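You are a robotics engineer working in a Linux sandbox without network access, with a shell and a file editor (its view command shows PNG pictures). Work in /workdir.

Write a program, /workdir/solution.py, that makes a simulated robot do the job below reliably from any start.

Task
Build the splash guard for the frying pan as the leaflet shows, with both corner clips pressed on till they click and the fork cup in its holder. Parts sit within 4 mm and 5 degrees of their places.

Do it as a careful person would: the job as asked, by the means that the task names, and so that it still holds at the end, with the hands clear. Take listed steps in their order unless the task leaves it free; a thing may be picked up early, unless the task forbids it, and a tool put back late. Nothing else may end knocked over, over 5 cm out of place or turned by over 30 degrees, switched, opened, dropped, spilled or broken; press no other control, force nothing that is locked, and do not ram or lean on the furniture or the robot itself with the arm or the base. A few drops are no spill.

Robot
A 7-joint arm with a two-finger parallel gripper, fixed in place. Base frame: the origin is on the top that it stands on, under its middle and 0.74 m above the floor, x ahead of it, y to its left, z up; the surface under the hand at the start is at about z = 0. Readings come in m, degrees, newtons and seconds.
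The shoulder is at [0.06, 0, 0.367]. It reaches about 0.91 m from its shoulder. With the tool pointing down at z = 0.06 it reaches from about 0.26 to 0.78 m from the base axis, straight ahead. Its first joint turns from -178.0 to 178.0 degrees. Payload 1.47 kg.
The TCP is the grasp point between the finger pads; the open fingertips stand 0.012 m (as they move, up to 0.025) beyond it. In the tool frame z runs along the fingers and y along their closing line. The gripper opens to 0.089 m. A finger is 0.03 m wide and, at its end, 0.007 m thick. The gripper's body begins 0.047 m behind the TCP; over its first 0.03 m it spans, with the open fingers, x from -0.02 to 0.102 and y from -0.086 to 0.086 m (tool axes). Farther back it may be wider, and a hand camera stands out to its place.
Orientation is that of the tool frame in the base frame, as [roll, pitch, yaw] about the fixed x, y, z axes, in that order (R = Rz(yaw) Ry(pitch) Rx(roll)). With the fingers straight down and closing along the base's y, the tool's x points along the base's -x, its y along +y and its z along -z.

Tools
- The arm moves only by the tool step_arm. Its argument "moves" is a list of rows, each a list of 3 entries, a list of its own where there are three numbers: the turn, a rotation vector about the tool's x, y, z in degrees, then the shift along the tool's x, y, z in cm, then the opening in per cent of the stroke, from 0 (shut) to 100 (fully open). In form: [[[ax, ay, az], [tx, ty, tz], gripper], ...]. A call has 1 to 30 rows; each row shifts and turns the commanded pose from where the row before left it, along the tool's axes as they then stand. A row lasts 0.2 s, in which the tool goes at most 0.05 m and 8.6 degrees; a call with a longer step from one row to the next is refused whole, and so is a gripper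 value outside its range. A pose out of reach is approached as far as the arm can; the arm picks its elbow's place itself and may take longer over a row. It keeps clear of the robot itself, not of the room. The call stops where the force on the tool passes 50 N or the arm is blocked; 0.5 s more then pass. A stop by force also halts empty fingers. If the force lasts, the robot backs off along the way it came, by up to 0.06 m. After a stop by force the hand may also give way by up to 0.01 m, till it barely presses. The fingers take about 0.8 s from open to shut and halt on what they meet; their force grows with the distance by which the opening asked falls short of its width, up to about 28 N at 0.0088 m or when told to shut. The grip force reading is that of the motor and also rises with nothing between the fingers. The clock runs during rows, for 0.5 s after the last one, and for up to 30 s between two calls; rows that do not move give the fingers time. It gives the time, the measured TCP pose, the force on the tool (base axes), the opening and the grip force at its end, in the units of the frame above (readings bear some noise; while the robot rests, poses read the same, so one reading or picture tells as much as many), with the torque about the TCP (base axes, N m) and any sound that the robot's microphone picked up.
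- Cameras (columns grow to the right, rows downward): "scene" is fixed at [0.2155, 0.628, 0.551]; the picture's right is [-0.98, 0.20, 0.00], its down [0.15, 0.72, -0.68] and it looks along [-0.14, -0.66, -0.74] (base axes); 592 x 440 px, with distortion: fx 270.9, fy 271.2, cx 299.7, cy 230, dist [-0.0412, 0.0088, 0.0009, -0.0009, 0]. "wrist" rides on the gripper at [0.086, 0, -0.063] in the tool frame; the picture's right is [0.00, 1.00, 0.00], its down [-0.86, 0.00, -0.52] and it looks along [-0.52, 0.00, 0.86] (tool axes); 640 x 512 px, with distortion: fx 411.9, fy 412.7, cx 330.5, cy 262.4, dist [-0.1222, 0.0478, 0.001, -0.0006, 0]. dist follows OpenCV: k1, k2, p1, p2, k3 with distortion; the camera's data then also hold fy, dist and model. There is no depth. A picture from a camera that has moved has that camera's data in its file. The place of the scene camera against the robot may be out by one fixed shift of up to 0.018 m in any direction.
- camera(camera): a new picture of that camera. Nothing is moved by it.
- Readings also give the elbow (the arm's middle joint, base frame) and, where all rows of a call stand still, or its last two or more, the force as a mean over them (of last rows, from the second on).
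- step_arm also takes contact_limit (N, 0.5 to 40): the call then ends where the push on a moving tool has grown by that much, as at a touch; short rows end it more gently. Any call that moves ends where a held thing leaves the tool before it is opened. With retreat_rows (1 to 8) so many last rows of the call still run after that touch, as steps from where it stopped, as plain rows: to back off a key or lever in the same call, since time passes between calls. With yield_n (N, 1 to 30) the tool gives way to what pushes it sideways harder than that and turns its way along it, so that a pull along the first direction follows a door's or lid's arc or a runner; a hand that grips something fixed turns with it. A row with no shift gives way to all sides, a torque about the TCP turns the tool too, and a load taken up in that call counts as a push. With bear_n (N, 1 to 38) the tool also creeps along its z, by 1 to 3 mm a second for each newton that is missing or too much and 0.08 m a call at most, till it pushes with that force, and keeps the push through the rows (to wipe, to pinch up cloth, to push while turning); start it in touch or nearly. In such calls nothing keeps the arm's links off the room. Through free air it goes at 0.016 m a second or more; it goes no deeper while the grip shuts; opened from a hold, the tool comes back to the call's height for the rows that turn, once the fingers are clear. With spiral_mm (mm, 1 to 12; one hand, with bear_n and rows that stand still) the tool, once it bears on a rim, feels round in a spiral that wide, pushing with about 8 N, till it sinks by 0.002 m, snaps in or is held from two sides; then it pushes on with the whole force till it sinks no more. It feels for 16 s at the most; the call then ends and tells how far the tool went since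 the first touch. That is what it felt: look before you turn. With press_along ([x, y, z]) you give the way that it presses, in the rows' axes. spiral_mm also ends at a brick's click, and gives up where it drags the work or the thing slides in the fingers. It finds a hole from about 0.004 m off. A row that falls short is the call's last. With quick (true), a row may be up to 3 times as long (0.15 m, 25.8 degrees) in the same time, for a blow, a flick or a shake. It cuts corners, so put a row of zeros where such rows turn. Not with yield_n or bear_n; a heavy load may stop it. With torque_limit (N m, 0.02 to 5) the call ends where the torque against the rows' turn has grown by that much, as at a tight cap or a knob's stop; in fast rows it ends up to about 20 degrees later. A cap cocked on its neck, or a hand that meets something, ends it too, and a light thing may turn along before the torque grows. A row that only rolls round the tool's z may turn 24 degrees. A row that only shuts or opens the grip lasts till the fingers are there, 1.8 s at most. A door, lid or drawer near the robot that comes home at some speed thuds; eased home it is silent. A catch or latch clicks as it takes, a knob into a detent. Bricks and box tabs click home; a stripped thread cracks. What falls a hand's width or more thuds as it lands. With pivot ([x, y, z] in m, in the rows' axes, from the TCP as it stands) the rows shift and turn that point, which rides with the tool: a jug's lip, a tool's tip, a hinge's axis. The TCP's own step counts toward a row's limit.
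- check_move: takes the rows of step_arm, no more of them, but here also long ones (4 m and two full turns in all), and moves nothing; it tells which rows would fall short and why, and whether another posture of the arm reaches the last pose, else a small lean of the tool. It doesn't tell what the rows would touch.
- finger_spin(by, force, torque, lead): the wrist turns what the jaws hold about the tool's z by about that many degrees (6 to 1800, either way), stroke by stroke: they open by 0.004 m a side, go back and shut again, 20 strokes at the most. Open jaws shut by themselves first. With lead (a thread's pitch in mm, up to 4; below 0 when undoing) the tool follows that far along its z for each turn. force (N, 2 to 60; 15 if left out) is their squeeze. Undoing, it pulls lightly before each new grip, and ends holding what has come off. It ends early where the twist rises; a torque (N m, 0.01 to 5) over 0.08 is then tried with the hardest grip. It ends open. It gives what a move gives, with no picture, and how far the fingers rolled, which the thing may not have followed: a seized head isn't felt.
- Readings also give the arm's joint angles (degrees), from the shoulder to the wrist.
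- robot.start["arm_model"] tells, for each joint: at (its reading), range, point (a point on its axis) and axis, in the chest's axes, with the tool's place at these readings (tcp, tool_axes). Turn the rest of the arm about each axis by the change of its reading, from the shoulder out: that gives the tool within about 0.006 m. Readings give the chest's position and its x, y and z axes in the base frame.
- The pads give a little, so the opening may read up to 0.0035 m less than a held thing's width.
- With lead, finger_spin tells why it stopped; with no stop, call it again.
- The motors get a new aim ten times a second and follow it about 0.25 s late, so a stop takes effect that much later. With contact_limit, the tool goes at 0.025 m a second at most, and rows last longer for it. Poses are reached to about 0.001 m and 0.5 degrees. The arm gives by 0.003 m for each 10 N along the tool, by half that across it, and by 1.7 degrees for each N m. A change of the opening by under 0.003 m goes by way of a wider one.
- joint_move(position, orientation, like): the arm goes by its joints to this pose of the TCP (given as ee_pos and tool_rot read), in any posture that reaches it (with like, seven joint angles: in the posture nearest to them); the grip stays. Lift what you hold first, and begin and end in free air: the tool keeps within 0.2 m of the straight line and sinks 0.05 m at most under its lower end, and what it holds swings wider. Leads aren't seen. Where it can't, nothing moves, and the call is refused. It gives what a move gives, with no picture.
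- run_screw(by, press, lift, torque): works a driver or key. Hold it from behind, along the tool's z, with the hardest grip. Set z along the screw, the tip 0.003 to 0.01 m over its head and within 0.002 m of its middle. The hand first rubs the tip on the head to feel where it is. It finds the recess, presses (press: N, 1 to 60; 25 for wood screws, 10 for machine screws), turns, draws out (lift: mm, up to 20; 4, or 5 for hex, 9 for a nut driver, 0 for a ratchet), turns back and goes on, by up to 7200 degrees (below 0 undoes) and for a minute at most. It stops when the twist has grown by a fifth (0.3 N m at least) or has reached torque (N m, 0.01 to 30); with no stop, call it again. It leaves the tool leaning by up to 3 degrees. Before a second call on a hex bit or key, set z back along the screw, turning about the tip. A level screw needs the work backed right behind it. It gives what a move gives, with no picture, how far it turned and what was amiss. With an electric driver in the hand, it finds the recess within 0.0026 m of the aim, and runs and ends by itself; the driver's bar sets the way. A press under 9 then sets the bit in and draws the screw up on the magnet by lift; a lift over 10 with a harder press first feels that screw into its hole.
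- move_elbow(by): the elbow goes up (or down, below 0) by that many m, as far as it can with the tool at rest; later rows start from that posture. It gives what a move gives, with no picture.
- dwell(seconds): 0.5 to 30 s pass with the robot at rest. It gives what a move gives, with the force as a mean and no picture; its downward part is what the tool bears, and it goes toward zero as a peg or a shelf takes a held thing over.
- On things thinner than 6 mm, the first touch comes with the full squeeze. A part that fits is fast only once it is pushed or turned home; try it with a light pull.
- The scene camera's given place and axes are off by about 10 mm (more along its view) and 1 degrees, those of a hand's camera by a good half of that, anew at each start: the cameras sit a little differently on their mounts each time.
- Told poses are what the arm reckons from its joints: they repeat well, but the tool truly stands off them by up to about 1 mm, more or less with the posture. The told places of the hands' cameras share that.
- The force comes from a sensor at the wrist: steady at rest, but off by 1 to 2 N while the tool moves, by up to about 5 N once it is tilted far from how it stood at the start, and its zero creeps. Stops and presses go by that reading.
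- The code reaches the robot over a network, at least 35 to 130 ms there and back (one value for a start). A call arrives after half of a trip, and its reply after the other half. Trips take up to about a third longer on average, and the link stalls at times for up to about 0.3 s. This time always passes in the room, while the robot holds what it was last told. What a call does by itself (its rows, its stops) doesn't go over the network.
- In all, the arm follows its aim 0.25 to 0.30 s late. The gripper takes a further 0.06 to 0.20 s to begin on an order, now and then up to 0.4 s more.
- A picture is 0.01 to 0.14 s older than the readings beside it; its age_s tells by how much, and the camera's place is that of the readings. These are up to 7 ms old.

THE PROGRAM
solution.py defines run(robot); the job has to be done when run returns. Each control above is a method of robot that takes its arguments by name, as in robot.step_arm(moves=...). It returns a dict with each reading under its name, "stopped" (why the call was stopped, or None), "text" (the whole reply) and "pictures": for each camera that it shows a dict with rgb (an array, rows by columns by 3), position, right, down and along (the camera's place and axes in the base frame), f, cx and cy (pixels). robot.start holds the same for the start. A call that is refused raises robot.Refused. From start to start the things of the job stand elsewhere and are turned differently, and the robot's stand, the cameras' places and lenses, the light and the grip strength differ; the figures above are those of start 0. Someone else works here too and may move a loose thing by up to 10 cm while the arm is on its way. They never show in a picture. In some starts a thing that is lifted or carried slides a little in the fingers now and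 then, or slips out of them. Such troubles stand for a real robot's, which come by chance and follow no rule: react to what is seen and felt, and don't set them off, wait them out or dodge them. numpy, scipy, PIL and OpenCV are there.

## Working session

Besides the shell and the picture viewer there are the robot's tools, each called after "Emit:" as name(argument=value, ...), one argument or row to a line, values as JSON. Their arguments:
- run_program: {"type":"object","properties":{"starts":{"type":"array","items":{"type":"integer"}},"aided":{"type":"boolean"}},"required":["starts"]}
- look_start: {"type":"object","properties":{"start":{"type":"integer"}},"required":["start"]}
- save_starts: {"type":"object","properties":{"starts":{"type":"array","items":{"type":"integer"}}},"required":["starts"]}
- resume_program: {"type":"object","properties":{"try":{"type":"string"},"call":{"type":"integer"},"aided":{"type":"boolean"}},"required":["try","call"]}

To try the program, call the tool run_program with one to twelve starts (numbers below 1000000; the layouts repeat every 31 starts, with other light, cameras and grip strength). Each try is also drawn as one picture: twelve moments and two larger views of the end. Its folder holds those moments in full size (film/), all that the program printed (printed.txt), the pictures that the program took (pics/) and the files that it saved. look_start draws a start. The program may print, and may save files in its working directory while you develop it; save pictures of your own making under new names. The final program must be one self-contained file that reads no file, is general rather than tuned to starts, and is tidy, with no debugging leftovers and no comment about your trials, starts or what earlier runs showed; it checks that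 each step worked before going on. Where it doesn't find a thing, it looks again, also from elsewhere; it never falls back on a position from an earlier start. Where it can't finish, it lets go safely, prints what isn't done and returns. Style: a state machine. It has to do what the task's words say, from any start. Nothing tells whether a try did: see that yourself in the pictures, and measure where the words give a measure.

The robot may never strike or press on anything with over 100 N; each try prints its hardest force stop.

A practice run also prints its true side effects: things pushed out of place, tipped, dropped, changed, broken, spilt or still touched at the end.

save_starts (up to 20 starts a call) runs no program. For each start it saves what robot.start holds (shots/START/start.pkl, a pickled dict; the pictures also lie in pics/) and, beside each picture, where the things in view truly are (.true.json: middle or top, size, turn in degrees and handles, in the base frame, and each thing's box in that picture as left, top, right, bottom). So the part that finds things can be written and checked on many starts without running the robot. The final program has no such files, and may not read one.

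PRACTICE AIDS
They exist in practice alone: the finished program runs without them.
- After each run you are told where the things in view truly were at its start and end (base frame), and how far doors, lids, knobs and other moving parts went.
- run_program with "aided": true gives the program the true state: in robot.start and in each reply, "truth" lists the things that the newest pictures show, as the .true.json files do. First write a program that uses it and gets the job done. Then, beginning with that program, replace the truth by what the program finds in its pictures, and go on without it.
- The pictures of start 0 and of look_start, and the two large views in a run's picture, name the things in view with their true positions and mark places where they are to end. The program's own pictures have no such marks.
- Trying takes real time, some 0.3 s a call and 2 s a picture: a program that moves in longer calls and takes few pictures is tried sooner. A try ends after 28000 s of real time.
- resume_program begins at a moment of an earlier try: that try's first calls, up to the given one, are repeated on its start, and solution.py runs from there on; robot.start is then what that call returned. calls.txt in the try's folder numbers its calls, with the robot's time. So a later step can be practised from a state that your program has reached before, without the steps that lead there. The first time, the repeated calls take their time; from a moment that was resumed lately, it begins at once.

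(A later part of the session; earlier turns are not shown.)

```bash
cd /workdir && ls && diff -r src src_v25; cat mk.sh; wc -l src/*.py
```

```text
dev
mk.sh
pics
runs
shots
solution.py
src
src_v14
src_v20
src_v23
src_v25
start0
tab.py
tab.txt
diff -r src/d_find.py src_v25/d_find.py
237,244d236
< def edge_width(view):
<     """How wide a held panel's top edge looks between the dark fingers: it thins as it slides."""
<     grid = box(np.linspace(0.024, 0.034, 9), np.linspace(-0.006, 0.006, 61), (-0.02,))
<     shades = np.exp(view.sample(view.grey, view.project(view.tool(grid.reshape(9, 61, 3)))))
<     dark, light = np.percentile(shades, (20, 100), axis=1)
<     return np.median((shades > (dark + light)[:, None] / 2).mean(1))
< 
< 
diff -r src/g_machine.py src_v25/g_machine.py
312d311
<         edge = self.held.shape in PANELS and edge_width(self.arm.view())
316,317d314
<         if edge and edge_width(self.arm.view()) < 0.68 * edge:
<             raise Mishap(f"{self.step.name} has slid down to the fingertips")
#!/bin/bash
cd /workdir
if [ "$1" = final ]; then cat src/[a-y]_*.py > solution.py; else cat src/[a-y]_*.py dev/harness.py > solution.py; fi
python3 -c "import solution" && rm -rf __pycache__ && wc -l solution.py
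   92 src/a_geometry.py
  157 src/b_shapes.py
  280 src/c_vision.py
  260 src/d_find.py
  277 src/e_arm.py
  182 src/f_plan.py
  425 src/g_machine.py
 1673 total
```

```bash
cd /workdir && cat src/g_machine.py
```

```text
# ------------------------------------------------------------------------- state machine

ROSTER = {FOOT: 1, LEAFLET: 1, RACK: 1, MAT: 1, WIDE: 1, WING: 2, CUP: 1, CLIP: 2}
UNSEEN = [Thing(Shape([box((-0.2, 0.7), (-0.5, 1.0), (0, 0.27))], 0.1), Pose())]
LOOKOUT = 0.35          # a height at which the hand is over all that may stand on the counter
BEYOND_RACK = 0.34      # the room that there is at least to the right of the rack
FOOT_MIDDLE = np.array([0.0925, 0.0277, 0.03])
# Points to look at, with the camera's heading, that between them cover the counter.
TOUR = [(np.array([x, y, 0.03]), heading) for x, y, heading in (
    (0.33, 0.26, 180), (0.30, 0.60, 150), (0.20, 0.55, 330), (0.34, -0.07, 270),
    (0.34, -0.07, 180), (0.33, 0.26, 90), (0.45, 0.45, 220), (0.30, 0.70, 250),
    (0.22, 0.35, 20), (0.30, -0.25, 140))]
RETRIES = ((0, 0), (0, 0), (0.004, 0), (-0.004, 0), (0, 0.003), (0, -0.003))
IN_JAWS = 0.043         # stopped this far over its seat, a panel is between the jaws or has slid
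PATIENCE = 12           # the weight of the setbacks that are put up with in one step


class Builder:
    """Each state is a method that does one thing, checks it and returns the next state."""

    def __init__(self, robot):
        self.arm, self.refused = Arm(robot), robot.Refused
        self.things = []        # the foot, the boards, the leaflet and the loose parts
        self.built = []         # the steps that are done
        self.clicked = set()
        self.failed = []        # poses of the hand from which something went wrong
        self.setbacks = Counter()
        self.last_seen = []     # the point near which the step's part was last, if any
        self.step = self.transfer = self.stop = self.held = None
        self.seat_at = None     # where in the foot's frame the carried part goes, if it does

    def run(self):
        state = self.survey
        while state:
            try:
                state = state()
            except (Setback, self.refused) as setback:
                print(f"{state.__name__}: {setback}")
                self.setbacks[self.step] += getattr(setback, "weight", 1)
                if self.stop and not isinstance(setback, Mishap):
                    self.failed.append(self.stop.top)
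                if state == self.give_up:
                    break
                state = self.recover if self.setbacks[self.step] <= PATIENCE else self.give_up
        undone = [step.name for step in STEPS if step not in self.built]
        print("Not done: " + ", ".join(undone) if undone else "The splash guard is built.")

    # What is known

    def loose(self, shape):
        return [thing for thing in self.things if thing.shape is shape]

    @property
    def foot(self):
        return next((thing.pose for thing in self.loose(FOOT)), None)

    def ready(self):
        return bool(self.foot and self.loose(self.step.shape))

    def known(self, but=None):
        """All that stands on the counter, but for one thing or step."""
        built = [Thing(step.shape, self.foot * step.place) for step in self.built
                 if self.foot and step is not but]
        return [thing for thing in self.things if thing is not but] + built

    def replace(self, thing, by):
        self.things = [other for other in self.things if other is not thing] + [by] * bool(by)

    def look(self, target, heading, distance=0.42, low=False):
        """A picture of target; the things that it shows to be gone are forgotten."""
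        obstacles = self.known()
        if not (self.foot and self.loose(LEAFLET)):
            self.rise(LOOKOUT)
            obstacles += UNSEEN
        view = self.arm.look(target, distance, heading, obstacles, low)
        for thing in self.things:
            if gone(thing, view, self.known(but=thing)):
                self.replace(thing, None)
        return view

    def look_round(self, target):
        """Two pictures of target, from the left and from the right."""
        return [self.look(target, bearing(target - SHOULDER) + aside, 0.4) for aside in (120, 240)]

    def look_across(self, panel):
        """A picture of a panel's face, from the side that the hand turns to the least."""
        facing = bearing(-self.arm.tool.R[:, 0])
        return self.look(panel.p, facing + wrap(panel.yaw + 90 - facing, 180), 0.38)

    def find_missing(self, views):
        def missing(shape):
            return ROSTER[shape] - len(self.loose(shape)) - sum(
                step.shape is shape for step in self.built)

        for shape in ROSTER:
            while missing(shape) > 0:
                found = FINDERS[shape](views, self.known())
                if not found or missing(found.shape) <= 0:
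                    break
                self.things.append(found)

    def follow_foot(self, views, held=()):
        """Fits the foot anew, if the pictures show enough of it."""
        foot, = self.loose(FOOT)
        others = self.known(but=foot) + list(held)
        if sum(len(view.outline(FOOT, foot.pose, others)[0]) for view in views) > 150:
            self.replace(foot, believed(FOOT, *best_fit(FOOT, [foot.pose], views, FLAT / 8, others),
                                        0.5))
            if not self.foot:
                raise Setback("the foot is not where it was")

    def at_place(self, step, views):
        """The step's part as it stands at its place, and whether it is seated there."""
        part = self.foot and near_place(step.shape, self.foot * step.place, views,
                                        self.known(but=step))
        if not part:
            return None, False
        off = (self.foot * step.place).inverse() * part.pose
        angle = off.tilt if step.shape is CUP else length(turn_of(off.R))
        return part, length(off.p[:2]) < 0.004 and abs(off.p[2]) < 0.006 and angle < 4

    def holding(self):
        if self.held is None or self.arm.opening > 0:
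            return False
        shape, grip = self.held.shape, self.transfer.grip
        flats = np.ptp(shape.corners[:, np.abs(grip.R[:, 1]).argmax()])
        return max(0.4 * flats, flats - 0.0045) < self.arm.width < span(shape, grip) + 0.003

    def check_hold(self):
        if not self.holding():
            raise Mishap(f"{self.step.name} has slipped out of the fingers")

    # Moves that several states share

    def rise(self, height):
        self.arm.line(self.arm.aim.at_height(max(height, self.arm.aim.p[2])))

    def lower(self, goal, force):
        """Lowers the tool a little past goal, till it touches; gives its height over goal."""
        self.arm.line(goal.shifted(-0.006 * UP), contact_limit=force)
        if "snap" in str(self.arm.reading.get("heard")):
            self.clicked.add(self.step)
        return self.arm.tool.p[2] - goal.p[2]

    def let_go(self, steady=False):
        """Opens the fingers, if they are shut, and rises to the top of the present stop.
        To steady a part that may roll, they first stay close beside it for a while."""
        if self.arm.opening == 0:
            width = self.arm.width
            if steady:
                self.arm.set_opening(width + 0.006)
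                self.arm.rest(3)
            self.arm.set_opening(width + HANDLING[self.step.shape].slack)
        self.held = None
        self.rise(self.stop.top.p[2] if self.stop else LOOKOUT)

    def draw_out(self):
        """Takes the held part out from under a seated clip, on which it would catch in rising."""
        part = self.arm.aim * self.held.pose
        for clip in (pose for shape, pose in self.known() if shape is CLIP and pose.p[2] > 0.15):
            below = clip.at_height(part.p[2]).p
            lacking = 0.03 - self.held.shape.distance(part.local([below]))[0]
            if lacking > 0:
                away = (part.p - below) / length(part.p - below)
                self.arm.move(self.arm.aim.shifted(lacking * (away + UP)))

    def put_down(self, stop):
        """Sets the held part down at a stop that the hand is over, a panel upright, and lets go."""
        pose = stop.pose
        if self.held.shape in PANELS:
            pose = level(*pose([0, 0, -PANEL_HEIGHT / 2])[:2], pose.p[2], pose.yaw)
        goal = pose * self.held.pose.inverse()
        self.stop, self.last_seen = stop, [pose.p]
        self.arm.move(goal.at_height(self.arm.aim.p[2]))
        self.lower(goal, 4)
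        self.let_go(steady=True)

    # The states

    def survey(self):
        """Finds the foot, calibrates the camera on it and finds the other things."""
        self.rise(LOOKOUT)
        self.arm.mount, views = Pose(), []
        for target, heading in TOUR:
            views.append(self.arm.look(target, 0.48, heading, UNSEEN))
            foot = find_foot(views[-1:], [])
            if foot:
                break
        else:
            raise DeadEnd("the foot is nowhere to be seen")
        middle = foot.pose(FOOT_MIDDLE)
        for target, heading in [(middle, 100), *TOUR[1:3], (middle, 0), (middle, 270), *TOUR[3:5]]:
            views.append(self.arm.look(target, 0.44, heading, UNSEEN))
        pose, mount = calibrate(level(*foot.pose.p[:2], 0, foot.pose.yaw), views)
        if support(FOOT, pose, views) < SURE:
            raise Setback("the pictures of the foot do not agree")
        self.arm.mount, self.things = mount, [Thing(FOOT, pose)]
        self.find_missing(views)
        for rack in self.loose(RACK):
            self.arm.chain.walls[1] = min(WALLS[1], rack.pose.p[1] - BEYOND_RACK)
        return self.choose

    def choose(self):
        """Takes up the leaflet's next step; after a setback, with a new look round."""
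        self.transfer = self.stop = None
        self.step = next((step for step in STEPS if step not in self.built), None)
        if self.setbacks[self.step] >= PATIENCE:
            return self.give_up
        if not self.step:
            return self.inspect
        return self.examine if self.ready() and not self.setbacks[self.step] else self.search

    def search(self):
        """Looks for the step's part at its place, then where it was last, then all over,
        each time in another order."""
        self.arm.set_opening(STROKE)
        views = self.look_round(self.foot(self.step.place.p)) if self.foot else []
        if self.foot:
            self.follow_foot(views)
        part, seated = self.at_place(self.step, views)
        if part:
            return self.accept(part, seated)
        near = [thing.pose.p for thing in self.loose(self.step.shape)][:1] or self.last_seen
        tour = np.roll([target for target, _ in TOUR], 3 * self.setbacks[self.step] - 3, axis=0)
        for point in [*near, *tour]:
            views = views[-2:] + self.look_round(point)
            self.find_missing(views)
            if self.ready():
                return self.examine
        raise DeadEnd(f"{self.step.name} is nowhere to be seen")

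    def accept(self, part, seated):
        """The state that follows once the step's part has been seen at its place."""
        off = (self.foot * self.step.place).inverse() * part.pose
        if part.shape is CLIP and not (seated and self.step in self.clicked) and (
                length(off.p[:2]) < 0.005 and off.p[2] < 0.012 and off.tilt < 15):
            return self.press
        if seated:
            self.built.append(self.step)
            self.last_seen = []
            return self.choose
        self.setbacks[self.step] += 1
        self.things = [thing for thing in self.things if thing.shape is not part.shape] + [part]
        return self.plan if self.setbacks[self.step] < PATIENCE else self.give_up

    def examine(self):
        """Looks where a panel stands along its slot, or which end of a lying cup is open."""
        shape, first = self.loose(self.step.shape)[0]
        if shape in PANELS:
            view = self.look_across(first)
            for panel in self.loose(shape):
                self.replace(panel, face_on(panel, view, self.known(but=panel)))
        elif shape is CUP and lies(first):
            ends = first([[0, 0, -CUP_HEIGHT / 2], [0, 0, CUP_HEIGHT / 2]])
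            views = [self.look(end, bearing(end - first.p), 0.32, low=True) for end in ends]
            for cup in self.loose(CUP):
                self.replace(cup, mouth_first(cup, views, self.known(but=cup)))
        if not self.ready():
            raise Mishap(f"{self.step.name} is not where it was")
        return self.plan

    def plan(self):
        """Chooses the part, the grip and, if it cannot go there at once, a stop on the way."""
        place = self.foot * self.step.place
        ways = [Planner.direct] + [Planner.detour] * (self.step.shape not in PANELS)
        for give, way in itertools.product(GIVES, ways):
            self.transfer = cheapest(
                way(Planner(self.arm, self.known(but=thing), self.failed, give), thing, place)
                for thing in self.loose(self.step.shape))
            if self.transfer:
                goal = self.foot.inverse() * self.transfer.place.pose
                self.seat_at = goal if way is Planner.direct else None
                return self.approach
        raise DeadEnd(f"there is no grip that brings {self.step.name} to its place")

    def approach(self):
        """Goes down to just over the part and looks whether it still stands as planned."""
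        thing, grip, stop = self.transfer[:3]
        how, self.stop, self.last_seen = HANDLING[thing.shape], stop, [thing.pose.p]
        self.arm.travel([stop.joints], self.known())
        self.arm.set_opening(span(thing.shape, grip) + how.slack)
        hover = min((stop.pose * grip).p[2] + how.hover, stop.top.p[2])
        if self.arm.line(stop.top.at_height(hover), contact_limit=4):
            raise Setback("the hand met something on its way down")
        seen = from_over(Thing(thing.shape, stop.pose), self.arm.view(), self.known(but=thing))
        if not seen or length(seen.pose.p - stop.pose.p) > 0.008:
            self.replace(thing, None)
            raise Setback(f"{self.step.name} is not where it was")
        self.stop = stop._replace(pose=seen.pose)
        self.transfer = self.transfer._replace(pick=self.stop)
        return self.grip

    def grip(self):
        """Goes down round the part and, if it is still there, shuts the fingers on it."""
        (shape, _), grip, (pose, *_) = self.transfer[:3]
        self.replace(self.transfer.thing, None)
        self.arm.line(pose * grip, contact_limit=4)
        if length(self.arm.tool.p - (pose * grip).p) > 0.004:
            raise Setback("the hand met something on its way down")
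        if shape not in PANELS and gone(Thing(shape, pose), self.arm.view(), self.known()):
            raise Setback(f"{self.step.name} is not where it was")
        self.arm.set_opening(0)
        self.held = Thing(shape, Pose(self.arm.tool.local(pose.p) * [1, 0, 1], grip.R.T))
        if not self.holding():
            raise Setback(f"the fingers shut to {self.arm.width} m, not on {self.step.name}")
        return self.carry

    def carry(self):
        """Lifts the part straight up and takes it over the place where it is put down."""
        edge = self.held.shape in PANELS and edge_width(self.arm.view())
        self.draw_out()
        self.arm.line(self.arm.aim.at_height(self.stop.top.p[2]), 0.1)
        self.check_hold()
        if edge and edge_width(self.arm.view()) < 0.68 * edge:
            raise Mishap(f"{self.step.name} has slid down to the fingertips")
        self.stop = self.transfer.place
        self.arm.travel([self.stop.joints], self.known(), self.held)
        self.check_hold()
        return self.seat if self.seat_at else self.park

    def park(self):
        """Sets the part down on a free spot, to be gripped anew."""
        self.held = in_hand(self.held, self.arm.view())
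        self.put_down(self.stop)
        self.setbacks[self.step] += 1
        return self.choose

    def seat(self):
        """Lowers the part into its place till it bears there; a clip, till it clicks."""
        shape, clear = self.held.shape, self.arm.aim.p[2]
        for x, y in RETRIES[:1] if shape in PANELS else RETRIES:
            view = self.arm.view()
            self.check_hold()
            if shape not in PANELS:
                self.held = in_hand(self.held, view)
            if shape is not WIDE:       # which hides the foot's back bar
                self.follow_foot([view], [Thing(shape, view.tool * self.held.pose)])
            place = self.foot * self.seat_at * Pose([x, y, 0])
            goal, self.last_seen = place * self.held.pose.inverse(), [place.p]
            past_wide = self.foot.R[:, 0] * (0.005 if shape is WING else 0)
            self.arm.move(goal.at_height(clear).shifted(past_wide))
            if shape is not WING or not self.arm.line(goal.shifted(0.062 * UP), contact_limit=5):
                gap = self.lower(goal, 10 if shape is CLIP else 5)
                if shape is CLIP and self.step not in self.clicked and gap < 0.008:
                    gap = self.lower(goal, 20)
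                self.check_hold()
                if -0.005 < gap < (IN_JAWS if shape in PANELS else 0.008):
                    self.let_go()
                    return self.check
            self.check_hold()
            self.rise(clear)
        raise Setback(f"{self.step.name} does not go into its place")

    def check(self):
        """Looks whether the part that was let go of sits in its place; in doubt, twice more."""
        place, self.stop = self.foot * self.step.place, None
        views = [self.look_across(place) if self.step.shape in PANELS else self.arm.view()]
        part, seated = self.at_place(self.step, views)
        if not seated:
            part, seated = self.at_place(self.step, views + self.look_round(place.p))
        if not part:
            raise Setback(f"{self.step.name} is not seen in its place")
        return self.accept(part, seated)

    def press(self):
        """Presses a clip that sits on its corner home, with the fingers shut."""
        place = self.foot * self.step.place
        planner = Planner(self.arm, self.known(), self.failed)
        grip, self.stop = min(
            ((grip, stop) for pitch in (0, 15, 30)
             for grip in [Pose([0, 0, CLIP_HEIGHT / 2], pointing_down(0, pitch))
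                          * Pose([0, 0, -tip_reach(0)])]
             for stop in planner.stops_at(CLIP, place, grip)),
            key=lambda option: option[1].cost, default=(None, None))
        if not grip:
            raise Setback(f"{self.step.name} cannot be reached")
        self.arm.travel([self.stop.joints], self.known())
        self.arm.set_opening(0)
        gap = self.lower(self.stop.pose * grip, 25)
        self.rise(self.stop.top.p[2])
        self.arm.set_opening(STROKE)
        self.last_seen = [place.p]
        if gap > (0.005 if self.step in self.clicked else 0.002):
            raise Setback(f"{self.step.name} does not go home")
        self.clicked.add(self.step)
        return self.check

    def inspect(self):
        """Looks at the finished guard from three sides and measures each part's place."""
        self.arm.set_opening(STROKE)
        middle = self.foot(FOOT_MIDDLE + 0.07 * UP)
        views = [self.look(middle, bearing(middle - SHOULDER) + aside, 0.4)
                 for aside in (270, 180, 90)]
        self.follow_foot(views)
        astray = [step for step in STEPS if not self.at_place(step, views)[1]]
        self.built = [step for step in STEPS if step not in astray]
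        if any(step.shape in PANELS for step in astray):
            return self.give_up
        if astray:
            raise Setback(f"{astray[0].name} is not in its place")
        return None

    def recover(self):
        """Frees the hand: puts back what it holds, or else opens and rises."""
        if self.holding():
            self.rise(self.transfer.pick.top.p[2])
            self.arm.travel([self.transfer.pick.joints], self.known(), self.held)
            self.put_down(self.transfer.pick)
        elif self.stop:
            if self.held:
                self.last_seen = [(self.last_seen[0] + self.arm.tool.at_height(0).p) / 2]
            self.let_go()
        return self.choose if self.step or self.things else self.survey

    def give_up(self):
        """Lowers what the hand still holds till it rests, lets go and rises."""
        if self.holding():
            self.arm.line(self.arm.aim.at_height(0.02), contact_limit=3)
        self.let_go()


def run(robot):
    Builder(robot).run()
```

```bash
cd /workdir && cat src/d_find.py src/e_arm.py
```

```text
# ------------------------------------------------------------------------ finding things
# Each finder takes pictures and the things known so far, and gives a new Thing or None.

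SURE = 0.62             # the support at which a fit is believed
LYING = turn(y=90)


def believed(shape, pose, share, least=SURE):
    return Thing(shape, pose) if share >= least else None


def plausible(shape, views, known, pose):
    """Whether the thing would be in sight, and stand clear of the known things."""
    shown, bare = (sum(len(view.outline(shape, pose, others)[0]) for view in views)
                   for others in (known, ()))
    return shown > 0.35 * max(bare, len(shape.points)) and all(
        min(other.distance(place.local(pose(shape.points))).min(),
            shape.distance(pose.local(place(other.points))).min()) > -0.006
        for other, place in known)


def find_foot(views, known):
    guesses = sweep(level_edges(FOOT, (0.0155, RING_TOP, JAW_TOP)), views, range(0, 360, 3), 4)
    return believed(FOOT, *best_fit(FOOT, guesses, views, [0.02, 0.02, 0.005, 0.6, 0.6, 10], known))


def find_board(shape, views, known):
    """Of the fits that are believed, the one that the most edges bear out."""
    guesses = sweep(level_edges(shape, (BOARD_TOP,)), views, range(0, 180, 3), 6)
    poses = [fit(shape, guess, views, FLAT, known) for guess in guesses]
    boards = [Thing(shape, pose) for pose in poses if plausible(shape, views, known, pose)
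              and support(shape, pose, views, known) >= 0.55]
    return max(boards, default=None, key=lambda board: sum(
        len(view.matches(*board, 1.5, known)[0]) for view in views))


def find_leaflet(views, known):
    guesses = sweep(level_edges(LEAFLET, (0.0,), lambda points: points[:, 0] > -0.001), views,
                    range(-45, 46, 2), 8, lambda p: p[0] < 0.25 and p[1] > 0.25)
    return believed(LEAFLET, *best_fit(LEAFLET, guesses, views, FLAT, known), 0.4)


def ground(point, known):
    """The height of what a thing at this point rests on: a board or the counter."""
    return max([BOARD_TOP for shape, pose in known if shape in (RACK, MAT)
                and shape.distance(pose.local([[*point[:2], 0.004]]))[0] < 0], default=0.0)


def resting(shape, R, point, known):
    """The shape turned by R, resting at point."""
    return Pose(point, R).at_height(ground(point, known) - (shape.corners @ R[2]).min())


def settled(thing, views, known):
    """The thing fitted flat on its support, unless the pictures show that it leans."""
    shape, pose = thing
    axes = np.vstack([pose.R.T, -pose.R.T])
    top = axes[axes[:, 2].argmax()]
    R = turn(*np.degrees(np.cross(top, UP))) @ pose.R
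    flat = fit(shape, resting(shape, R, pose.p, known), views, FLAT, known, (5, 3, 2))
    better = support(shape, pose, views, known) - support(shape, flat, views, known)
    return thing if better > 0.15 else Thing(shape, flat)


def likeliest(shape, guesses, views, known, count):
    """The count guesses whose edges lie nearest to edges of the pictures."""
    return sorted(guesses, key=lambda pose: -merit(shape, pose, views, known, 2.5))[:count]


def find_panel(views, known):
    """The clearest panel that stands in a slot of the rack and is not yet known."""
    best = None, 0.0, None
    for rack in (pose for shape, pose in known if shape is RACK):
        views = sorted(views, key=lambda view: length(view.eye.p - rack.p))[:3]
        for y in (-RACK_PITCH, 0, RACK_PITCH):
            slot = rack * Pose([0, y, BOARD_TOP])
            ends = slot(box((-0.13, 0.13), (0,), (PANEL_HEIGHT / 2,)))
            taken = any(shape in PANELS and abs(slot.local(pose.p)[1]) < 0.02
                        and length(slot.p - pose.p) < 0.15 for shape, pose in known)
            if taken or not all(any(view.shows(end) for view in views) for end in ends):
                continue
            for shape, yaws in ((WIDE, (0,)), (WING, (0, 180))):
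                guesses = [slot * Pose([x, 0, 0], turn(x=lean)) * level(0, 0, PANEL_HEIGHT / 2, yaw)
                           for x in np.arange(-0.03, 0.031, 0.006) for lean in (-2, 0, 2)
                           for yaw in yaws]
                guesses = likeliest(shape, guesses, views, known, 3)
                fitted = best_fit(shape, guesses, views, STANDING, known, axes=rack.R)
                best = max(best, (*fitted, shape), key=lambda option: option[1])
    return believed(best[2], *best[:2], 0.5)


def red_spots(view, known):
    """Where whole red patches of about a clip's size lie, other than on the known things."""
    _, _, stats, centres = cv2.connectedComponentsWithStats(np.uint8(view.red > RED))
    for (x, y, width, height, area), pixel in zip(stats[1:], centres[1:]):
        if area < 50 or view.open[y:y + height, x:x + width].mean() < 0.95:
            continue
        point = view.point_at(pixel, 0.016)
        point = view.point_at(pixel, 0.016 + ground(point, known))
        size = area / (CLIP_WIDTH * view.focal[0] / view.eye.local(point)[2]) ** 2
        if (0.4 < size < 2.6 and ((AREA[0] < point[:2]) & (point[:2] < AREA[1])).all()
                and not any(shape.hides(pose.local([point]), pose.local(view.eye.p))[0]
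                            for shape, pose in known if shape in (CLIP, LEAFLET))):
            yield point


def find_clip(views, known):
    for view in reversed(views):
        for point in red_spots(view, known):
            showing = [other for other in views if any(
                length(spot - point) < 0.015 for spot in red_spots(other, known))]
            guesses = []
            for R, period in ((np.eye(3), 90), (LYING, 360), (turn(y=180), 90)):
                poses = [fit(CLIP, resting(CLIP, turn(z=yaw) @ R, point, known), [view], FLAT,
                             known, (6, 3)) for yaw in range(0, period, 15)]
                guesses += likeliest(CLIP, poses, showing, known, period // 180 + 2)
            spread = FREE if len(showing) > 1 else FLAT
            pose, share = best_fit(CLIP, guesses, showing, spread, known, radii=(4, 3, 2))
            if share >= 0.58 and support(CLIP, pose, views, known) >= 0.45:
                return settled(Thing(CLIP, pose), showing, known)
    return None


def mouth_first(cup, views, others):
    """The cup, turned so that its z points out of the open end: the one whose inside is
    uneven and darker than its rim.  The closed end is one even mirror."""
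    def hollowness(end):
        rim = end(circle(CUP_RADIUS, CUP_HEIGHT / 2, 8)[0])
        scores = []
        for view in views:
            hidden = any(shape.hides(pose.local(rim), pose.local(view.eye.p)).any()
                         for shape, pose in others)
            aslant = angle_between(view.eye.p - rim.mean(0), end.R[:, 2])
            if aslant < 73 and not hidden and all(map(view.shows, rim)):
                pose = fit(CUP, end, [view], FLAT / 4, others, (5, 3, 2))
                rings = [pose(circle(radius, CUP_HEIGHT / 2, 24)[0])
                         for radius in (0.0222, 0.017, 0.014, 0.01, 0.005)]
                shades = view.sample(view.grey, view.project(np.array(rings)))
                darkest, dark, light = np.percentile(shades[1:], (10, 25, 90))
                scores.append(np.median(shades[0]) - dark + (light - darkest) / 2)
        return np.mean(scores) if scores else 0.8 if lies(end) else 0.3

    return cup and Thing(CUP, max(cup.pose, cup.pose * Pose(R=turn(x=180)), key=hollowness))


def find_cup(views, known):
    """The cup, standing, lying or leaning on something."""
    def vacant(point):
        return length((point - SHOULDER)[:2]) < 0.85 and all(
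            shape.distance(pose.local([[*point[:2], 0.02]]))[0] > 0.015
            for shape, pose in [*known, STAND] if shape not in (RACK, MAT))

    def guesses():
        rims = sweep([(0.089, *circle(CUP_RADIUS - 0.0015, 0))], views, [0], 4, vacant)
        yield [resting(CUP, np.eye(3), rim.p, known) for rim in rims]
        sides = Shape([box((-0.0425, 0.0425), (-0.02, 0.02), (0, 0.03))], 0.004)
        places = sweep(level_edges(sides, (0.03,)), views, range(0, 180, 8), 6, vacant)
        yield [resting(CUP, place.R @ LYING, place.p, known) for place in places]
        leaning = [resting(CUP, place.R @ turn(y=90 + lean), place([along, 0, 0]), known)
                   for place in places for lean in (-45, -30, -15, 15, 30, 45)
                   for along in (-0.016, -0.008, 0, 0.008, 0.016)]
        yield likeliest(CUP, leaning, views, known, 10)

    def allowed(pose):
        agreeing = [view for view in views if len(view.outline(CUP, pose, known)[0]) > 45
                    and support(CUP, pose, [view], known) > 0.45]
        return len(agreeing) >= 2 and plausible(CUP, agreeing, known, pose)

    best = None, 0.0
    for poses in guesses():
        best = max(best, best_fit(CUP, poses, views, FREE, known, allowed), key=lambda fit: fit[1])
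        if best[1] >= 0.8:
            break
    cup = believed(CUP, *best)
    return cup and mouth_first(settled(cup, views, known), views, known)


FINDERS = {FOOT: find_foot, RACK: partial(find_board, RACK), MAT: partial(find_board, MAT),
           LEAFLET: find_leaflet, WIDE: find_panel, WING: find_panel, CUP: find_cup,
           CLIP: find_clip}


def gone(thing, view, others):
    """Whether the picture shows that the thing is no longer where it was."""
    shape, pose = thing
    others = [*others, STAND, COLUMN]
    shown = len(view.outline(shape, pose, others)[0])
    if shown < max(0.7 * len(view.outline(shape, pose)[0]), 50) or not view.shows(pose.p):
        return False
    millimetre = max(0.001 * view.focal[0] / length(view.eye.p - pose.p), 1.0)      # in pixels
    fitted = fit(shape, pose, [view], FLAT / 4, others, np.array([7, 4, 2.5, 1.5]) * millimetre)
    return max(support(shape, pose, [view], others, 2.5),
               support(shape, fitted, [view], others, 1 + millimetre / 2)) < 0.4


def face_on(panel, view, others):
    """The panel fitted to a picture of its face, which tells where it stands along its slot."""
    shape, pose = panel
    guesses = [pose * Pose([x, y, 0])
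               for x in np.arange(-0.012, 0.013, 0.004) for y in (0, -0.003, 0.003)]
    guesses = likeliest(shape, guesses, [view], others, 4)
    spread = STANDING * [1, 1, 0.3, 1, 1, 1]
    return believed(shape, *best_fit(shape, guesses, [view], spread, others, axes=pose.R), 0.55)


def from_over(thing, view, others):
    """The loose part fitted to a close picture from over it; None if it is not there."""
    shape, pose = thing
    if shape in PANELS:
        guesses = [pose * Pose([0, y, 0]) for y in (0, -0.002, 0.002)]
        spread, radii = [1e-5, 0.002, 1e-5, 0.3, 1e-3, 0.5], (8, 5, 3, 2)
        return believed(shape, *best_fit(shape, guesses, [view], spread, others, radii=radii,
                                         axes=pose.R), 0.5)
    guesses = [pose.shifted([x, y, 0]) for x, y in
               ((0, 0), (0.004, 0), (-0.004, 0), (0, 0.004), (0, -0.004))]
    leans = 5 < pose.tilt % 90 < 85
    spread = FLAT + ([0, 0, 0.003, 1, 1, 0] if leans else [0, 0, 0.001, 0, 0, 0])
    fitted = best_fit(shape, guesses, [view], spread, others, radii=(12, 6, 3, 2))
    return believed(shape, *fitted, 0.5)


def in_hand(held, view):
    """The held part as the picture shows it to lie in the fingers, in the tool frame."""
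    shape, tool = held.shape, view.tool
    guesses = [(tool * held.pose).shifted(way * slide)
               for way in (-UP, tool.R[:, 2]) for slide in (0, 0.003, 0.006, 0.009)]
    (slid, share), (turned, turned_share) = (
        best_fit(shape, guesses, [view], [0.004, 0.001, 0.006, 0.3, pitch, 0.3],
                 radii=(10, 5, 3, 2), axes=tool.R) for pitch in (0.3, 8))
    if turned_share > share + 0.12:
        slid, share = turned, turned_share
    return Thing(shape, tool.inverse() * slid) if share > 0.5 else held


def edge_width(view):
    """How wide a held panel's top edge looks between the dark fingers: it thins as it slides."""
    grid = box(np.linspace(0.024, 0.034, 9), np.linspace(-0.006, 0.006, 61), (-0.02,))
    shades = np.exp(view.sample(view.grey, view.project(view.tool(grid.reshape(9, 61, 3)))))
    dark, light = np.percentile(shades, (20, 100), axis=1)
    return np.median((shades > (dark + light)[:, None] / 2).mean(1))


def near_place(shape, place, views, others):
    """The part where it stands at or on its place, seated or not; None if it is not there."""
    if shape in PANELS:
        half = shape.corners[:, 0].max()
        offsets = [Pose([x, 0, half * np.radians(abs(tilt))], turn(y=tilt))
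                   for tilt in (-9, -6, -3, 3, 6, 9) for x in (-0.008, 0, 0.008)]
        spread = STANDING * [1, 1, 3, 1, 6, 1]
    else:
        offsets = [Pose([0, 0, z]) for z in (0.008, 0.014, 0.022)]
        spread = FREE * [0.2, 0.2, 1, 0.3, 0.3, 0.3]
    home = best_fit(shape, [place * Pose([0, y, 0]) for y in (0, -0.002, 0.002)], views,
                    [0.002, 0.002, 0.001, 0.5, 0.3, 0.5], others, axes=place.R)
    guesses = likeliest(shape, [place * offset for offset in offsets], views, others, 3)
    astray = best_fit(shape, guesses, views, spread, others, axes=place.R)
    part = believed(shape, *astray, max(home[1] + 0.15, 0.68)) or believed(shape, *home, 0.55)
    return mouth_first(part, views, others) if shape is CUP else part


# ------------------------------------------------------------------------------- the arm

STROKE = 0.089
DAMPING = 1e-4 * np.eye(6)
WALLS = -0.22, -0.32    # how far back and how far to the right the links may go at least
WAY_ROOM = 0.015        # kept from everything on the way between two postures


class Setback(Exception):
    """A step did not go as it should."""
    weight = 1


class DeadEnd(Setback):
    """All that could be tried has been; more of the same is not likely to help."""
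    weight = 3


class Mishap(Setback):
    """A part has slipped or been moved: the way in which it was tried is not at fault."""


def finger_balls(width):
    """The fingers as balls (x, y, z, radius) in the tool frame."""
    y, tip = width / 2, tip_reach(width)
    return np.array([[x, side * (y + out), tip - back, radius] for side in (-1, 1)
                     for out, back, radius, across in (
                         (0.0035, 0.004, 0.003, (-0.012, -0.004, 0.004, 0.012)),
                         (0.005, 0.018, 0.007, (-0.009, 0.009)),
                         (0.008, 0.034, 0.010, (-0.008, 0.008)))
                     for x in across])


def hand_balls(width):
    """The knuckles, the gripper's body, the camera and the box behind as balls, likewise."""
    y = width / 2
    pairs = [(0, y + 0.012, -0.028, 0.018), (0, y + 0.021, -0.055, 0.021),
             (0, y / 2 + 0.035, -0.08, 0.022), (0, 0.025, -0.125, 0.04),
             (-0.049, 0.012, -0.089, 0.016)]
    singles = [(0, 0, -0.072, 0.026), (0, 0, -0.17, 0.045), (0.086, 0, -0.066, 0.026),
               (0.06, 0, -0.1, 0.02), (-0.042, 0, -0.115, 0.028)]
    return np.array([(x, side * out, z, radius) for x, out, z, radius in pairs for side in (-1, 1)]
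                    + singles)


def gripper_balls(width, give=0.0):
    """Both together, with less to spare round the fingers, and by give less round the hand."""
    return np.vstack([hand_balls(width) - [0, 0, 0, give], finger_balls(width) - [0, 0, 0, 0.003]])


def placed(pose, balls):
    return np.c_[pose(balls[:, :3]), balls[:, 3]]


def clearance(balls, obstacles):
    """The least distance of the balls from the obstacles."""
    return min((shape.distance(pose.local(balls[:, :3])) - balls[:, 3]).min()
               for shape, pose in obstacles)


class Chain:
    """The arm's joints: where they put the tool and the links, and which reach a pose."""

    def __init__(self, start):
        model = start["arm_model"]
        chest = Pose(start["chest position"], np.array(start["chest axes"]).T)
        self.zero = np.array(model["at"])
        self.low, self.high = np.array(model["range"]).T + [[4], [-4]]
        self.low[3], self.high[3] = 28, self.high[3] + 2
        self.points = chest(model["point"])
        self.axes = np.array(model["axis"]) @ chest.R.T
        self.axes /= length(self.axes)[:, None]
        self.tool = chest * Pose(model["tcp"], np.array(model["tool_axes"]).T)
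        self.walls = np.array(WALLS)

    def forward(self, joints):
        """The tool's pose, and a point and the direction of each joint's axis."""
        moved, points, axes = Pose(), [], []
        for point, axis, change in zip(self.points, self.axes, joints - self.zero):
            points.append(moved(point))
            axes.append(moved.R @ axis)
            R = turn(*(axis * change))
            moved = moved * Pose(point - R @ point, R)
        return moved * self.tool, np.array(points), np.array(axes)

    def solve(self, goal, seed):
        """Joints near seed that reach goal, the third one moved least; None if there are none."""
        joints = np.clip(seed, self.low, self.high)
        for _ in range(25):
            tool, points, axes = self.forward(joints)
            miss = np.r_[goal.p - tool.p, 0.3 * cv2.Rodrigues(goal.R @ tool.R.T)[0].ravel()]
            if length(miss) < 3e-4:
                return joints
            J = np.hstack([np.cross(axes, tool.p - points), 0.3 * axes]).T
            ease = np.array([1, 1, 0.2, 1, 1, 1, 1])
            for _ in range(2):      # the second time without the joints that are at a stop
                step = np.degrees(J * ease).T @ np.linalg.solve(J * ease @ J.T + DAMPING, miss)
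                ease *= np.where(step > 0, joints < self.high, joints > self.low)
            joints = np.clip(joints + step / max(1.0, np.abs(step).max() / 20), self.low, self.high)
        return None

    def postures(self, goal):
        """Elbow-up joints that reach goal, the plainest first."""
        wrist = goal([0, 0, -0.247]) - SHOULDER
        if length(wrist) < 0.77:
            azimuth = bearing(wrist)
            roll = wrap(270 + azimuth - bearing(goal.R[:, 1]))
            for swivel in (0, -25, 25, -55, 55):
                joints = self.solve(goal, [azimuth - swivel, 15, swivel, 110, 0, 55, roll])
                if joints is not None:
                    yield joints

    def room(self, joints, width, obstacles, load=None):
        """How far the arm, its hand and a Thing held in it stay from everything."""
        tool, points, axes = self.forward(joints)
        upper = np.c_[np.linspace(points[1], points[3], 4)[1:], np.full(3, 0.065)]
        fore = np.vstack([np.linspace(points[4] - 0.34 * axes[4], points[4], 7),
                          points[6] - 0.08 * axes[6]])
        balls = [np.c_[fore, np.full(8, 0.06)], placed(tool, gripper_balls(width))]
        if load:
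            balls.append(placed(tool * load.pose, load.shape.balls))
        balls = np.vstack(balls)
        both = np.vstack([upper, balls])
        return min(clearance(both, FIXTURES + obstacles), clearance(balls[7:], [COLUMN]),
                   (both[:, :2] - both[:, 3:] - self.walls).min())

    def passable(self, start, end, room):
        """Whether the tool stays up, near its straight line and clear between two postures."""
        tools = [self.forward(joints)[0] for joints in np.linspace(start, end, 15)]
        places = np.array([tool.p for tool in tools])
        sinks = min(places[[0, -1], 2]) - places[:, 2].min()
        strays = length(places - np.linspace(places[0], places[-1], 15)).max()
        if sinks > 0.02 or strays > 0.13:
            return False
        corners = [tool(box((-0.1, 0.1), (0,), (-0.25, 0))) for tool in tools]
        way = 14 * length(np.diff(corners, axis=0)).max() + 1e-6
        least, done = max(min(WAY_ROOM, room(start) - 0.002, room(end) - 0.002), -0.006), 0.0
        while done < 1:
            gap = room(start + done * (end - start))
            if gap < least:
                return False
            done += max(gap - least / 2, 0.005) / way
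        return True

    def route(self, start, end, room, depth=3):
        """Postures that lead from start to end, each passable from the last; or None."""
        if self.passable(start, end, room):
            return [end]
        first, tool, last = (self.forward(at)[0] for at in (start, (start + end) / 2, end))
        out = (tool.p - SHOULDER) * [1, 1, 0]
        reach, height = np.clip(length(out), 0.33, 0.68), max(first.p[2], last.p[2])
        for reach, lift in ((reach, 0), (reach, 0.05), (0.56, 0.05)) if depth else ():
            goal = Pose(SHOULDER + out * reach / length(out), tool.R).at_height(height + lift)
            middle = self.solve(goal, (start + end) / 2)
            if middle is not None and room(middle) > WAY_ROOM:
                there = self.route(start, middle, room, depth - 1)
                onward = there and self.route(middle, end, room, depth - 1)
                if onward:
                    return there + onward
        return None


class Arm:
    """The robot's controls, in terms of poses in the base frame."""

    def __init__(self, robot):
        self.robot, self.chain = robot, Chain(robot.start)
        self.reading = robot.start
        self.aim, self.opening = self.tool, STROKE
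        self.mount = Pose()
        self.bumps = []         # where the tool was, and was going, when it hit something
        self.skew = robot.start["pictures"]["wrist"]["position"] - self.tool(CAMERA.p)

    @property
    def tool(self):
        axes = Rotation.from_euler("xyz", self.reading["tool_rot"], degrees=True).as_matrix()
        return Pose(self.reading["ee_pos"], axes)

    @property
    def joints(self):
        return np.array(self.reading["joint angles"])

    @property
    def width(self):
        return self.reading["gripper_width"]

    def rows(self, goal, speed):
        """The rows of a straight move from the present aim to goal."""
        way, spin = goal.p - self.aim.p, turn_of(self.aim.R.T @ goal.R)
        count = int(max(length(way) / (0.2 * speed), length(spin) / 5)) + 1
        return [[list(spin / count), list(100 * way / count @ self.aim.R @ turn(*spin * i / count)),
                 100 * self.opening / STROKE] for i in range(count)]

    def still(self, count):
        return [[[0, 0, 0], [0, 0, 0], 100 * self.opening / STROKE]] * count

    def run_rows(self, rows, **options):
        """Runs the rows; tells why they were stopped, if they were."""
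        for first in range(0, len(rows), 30):
            self.reading = self.robot.step_arm(moves=rows[first:first + 30], **options)
            if self.reading["stopped"]:
                return self.reading["stopped"]
        return None

    def line(self, goal, speed=0.12, **options):
        """Moves straight to goal; tells why it was stopped, if it was."""
        stopped = self.run_rows(self.rows(goal, speed) + self.still(1), **options)
        if stopped:
            way, spin = goal.p - self.aim.p, turn_of(self.aim.R.T @ goal.R)
            done = np.clip((self.tool.p - self.aim.p) @ way / max(way @ way, 1e-9), 0, 1)
            goal = Pose(self.aim.p + done * way, self.aim.R @ turn(*spin * done))
        self.aim = goal
        return stopped

    def move(self, goal, speed=0.12):
        """Moves straight to goal through free air."""
        if self.line(goal, speed) or length(self.tool.p - goal.p) > 0.005:
            raise Setback(f"a move fell short ({self.reading['stopped']})")

    def set_opening(self, opening):
        self.opening = min(opening, STROKE)
        self.run_rows(self.still(2))

    def swing(self, joints, halvings=1):
        """Goes by the joints to a posture, in halves if the robot will not do it in one;
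        tells whether it got there."""
        goal = self.chain.forward(joints)[0]
        angles = Rotation.from_matrix(goal.R).as_euler("xyz", degrees=True)
        try:
            self.reading = self.robot.joint_move(
                position=list(goal.p), orientation=list(angles), like=list(joints))
        except self.robot.Refused:
            return halvings > 0 and all(self.swing(part, halvings - 1)
                                        for part in ((self.joints + joints) / 2, joints))
        stopped = self.reading["stopped"]
        self.aim = self.tool if stopped else goal
        if stopped and "left the tool" in stopped:
            raise Mishap(stopped)
        if stopped:
            self.bumps += [self.tool.p, goal.p]
            raise Setback(stopped)
        return True

    def travel(self, postures, obstacles, load=None):
        """Goes to the first of the postures to which there is a free way."""
        room = partial(self.chain.room, width=self.width, obstacles=obstacles, load=load)
        for joints in postures:
            route = self.chain.route(self.joints, joints, room)
            if route and all(map(self.swing, route)):
                return
        raise Setback("there is no free way for the arm")

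    def rest(self, seconds):
        self.reading = self.robot.dwell(seconds=seconds)

    def view(self):
        """A wrist picture, taken at rest."""
        self.rest(0.5)
        picture = self.robot.camera(camera="wrist")["pictures"]["wrist"]
        axes = Rotation.from_matrix(np.c_[picture["right"], picture["down"], picture["along"]])
        told = Pose(picture["position"] - self.skew, axes.as_matrix())
        return View(picture, told, self.mount, self.width)

    def look(self, target, distance, heading, obstacles, low=False):
        """A picture of target from about this distance and heading; from above, or from low."""
        pitches, least = ((-20, -10, -30, 0), 0.15) if low else ((10, 0, 25, -15, 45), 0.24)
        axes = (pointing_down(heading + aside, pitch)
                for aside in (0, 25, -25, 50, -50, 90, -90, 180) for pitch in pitches)
        goals = (Pose(target - R @ CAMERA([0, 0, distance]), R) for R in axes)
        postures = (joints for goal in goals if goal.p[2] > least
                    and all(length(goal.p - bump) > 0.08 for bump in self.bumps)
                    for joints in self.chain.postures(goal)
                    if self.chain.room(joints, self.width, obstacles) > 0.02)
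        self.travel(itertools.islice(postures, 12), obstacles)
        return self.view()
```

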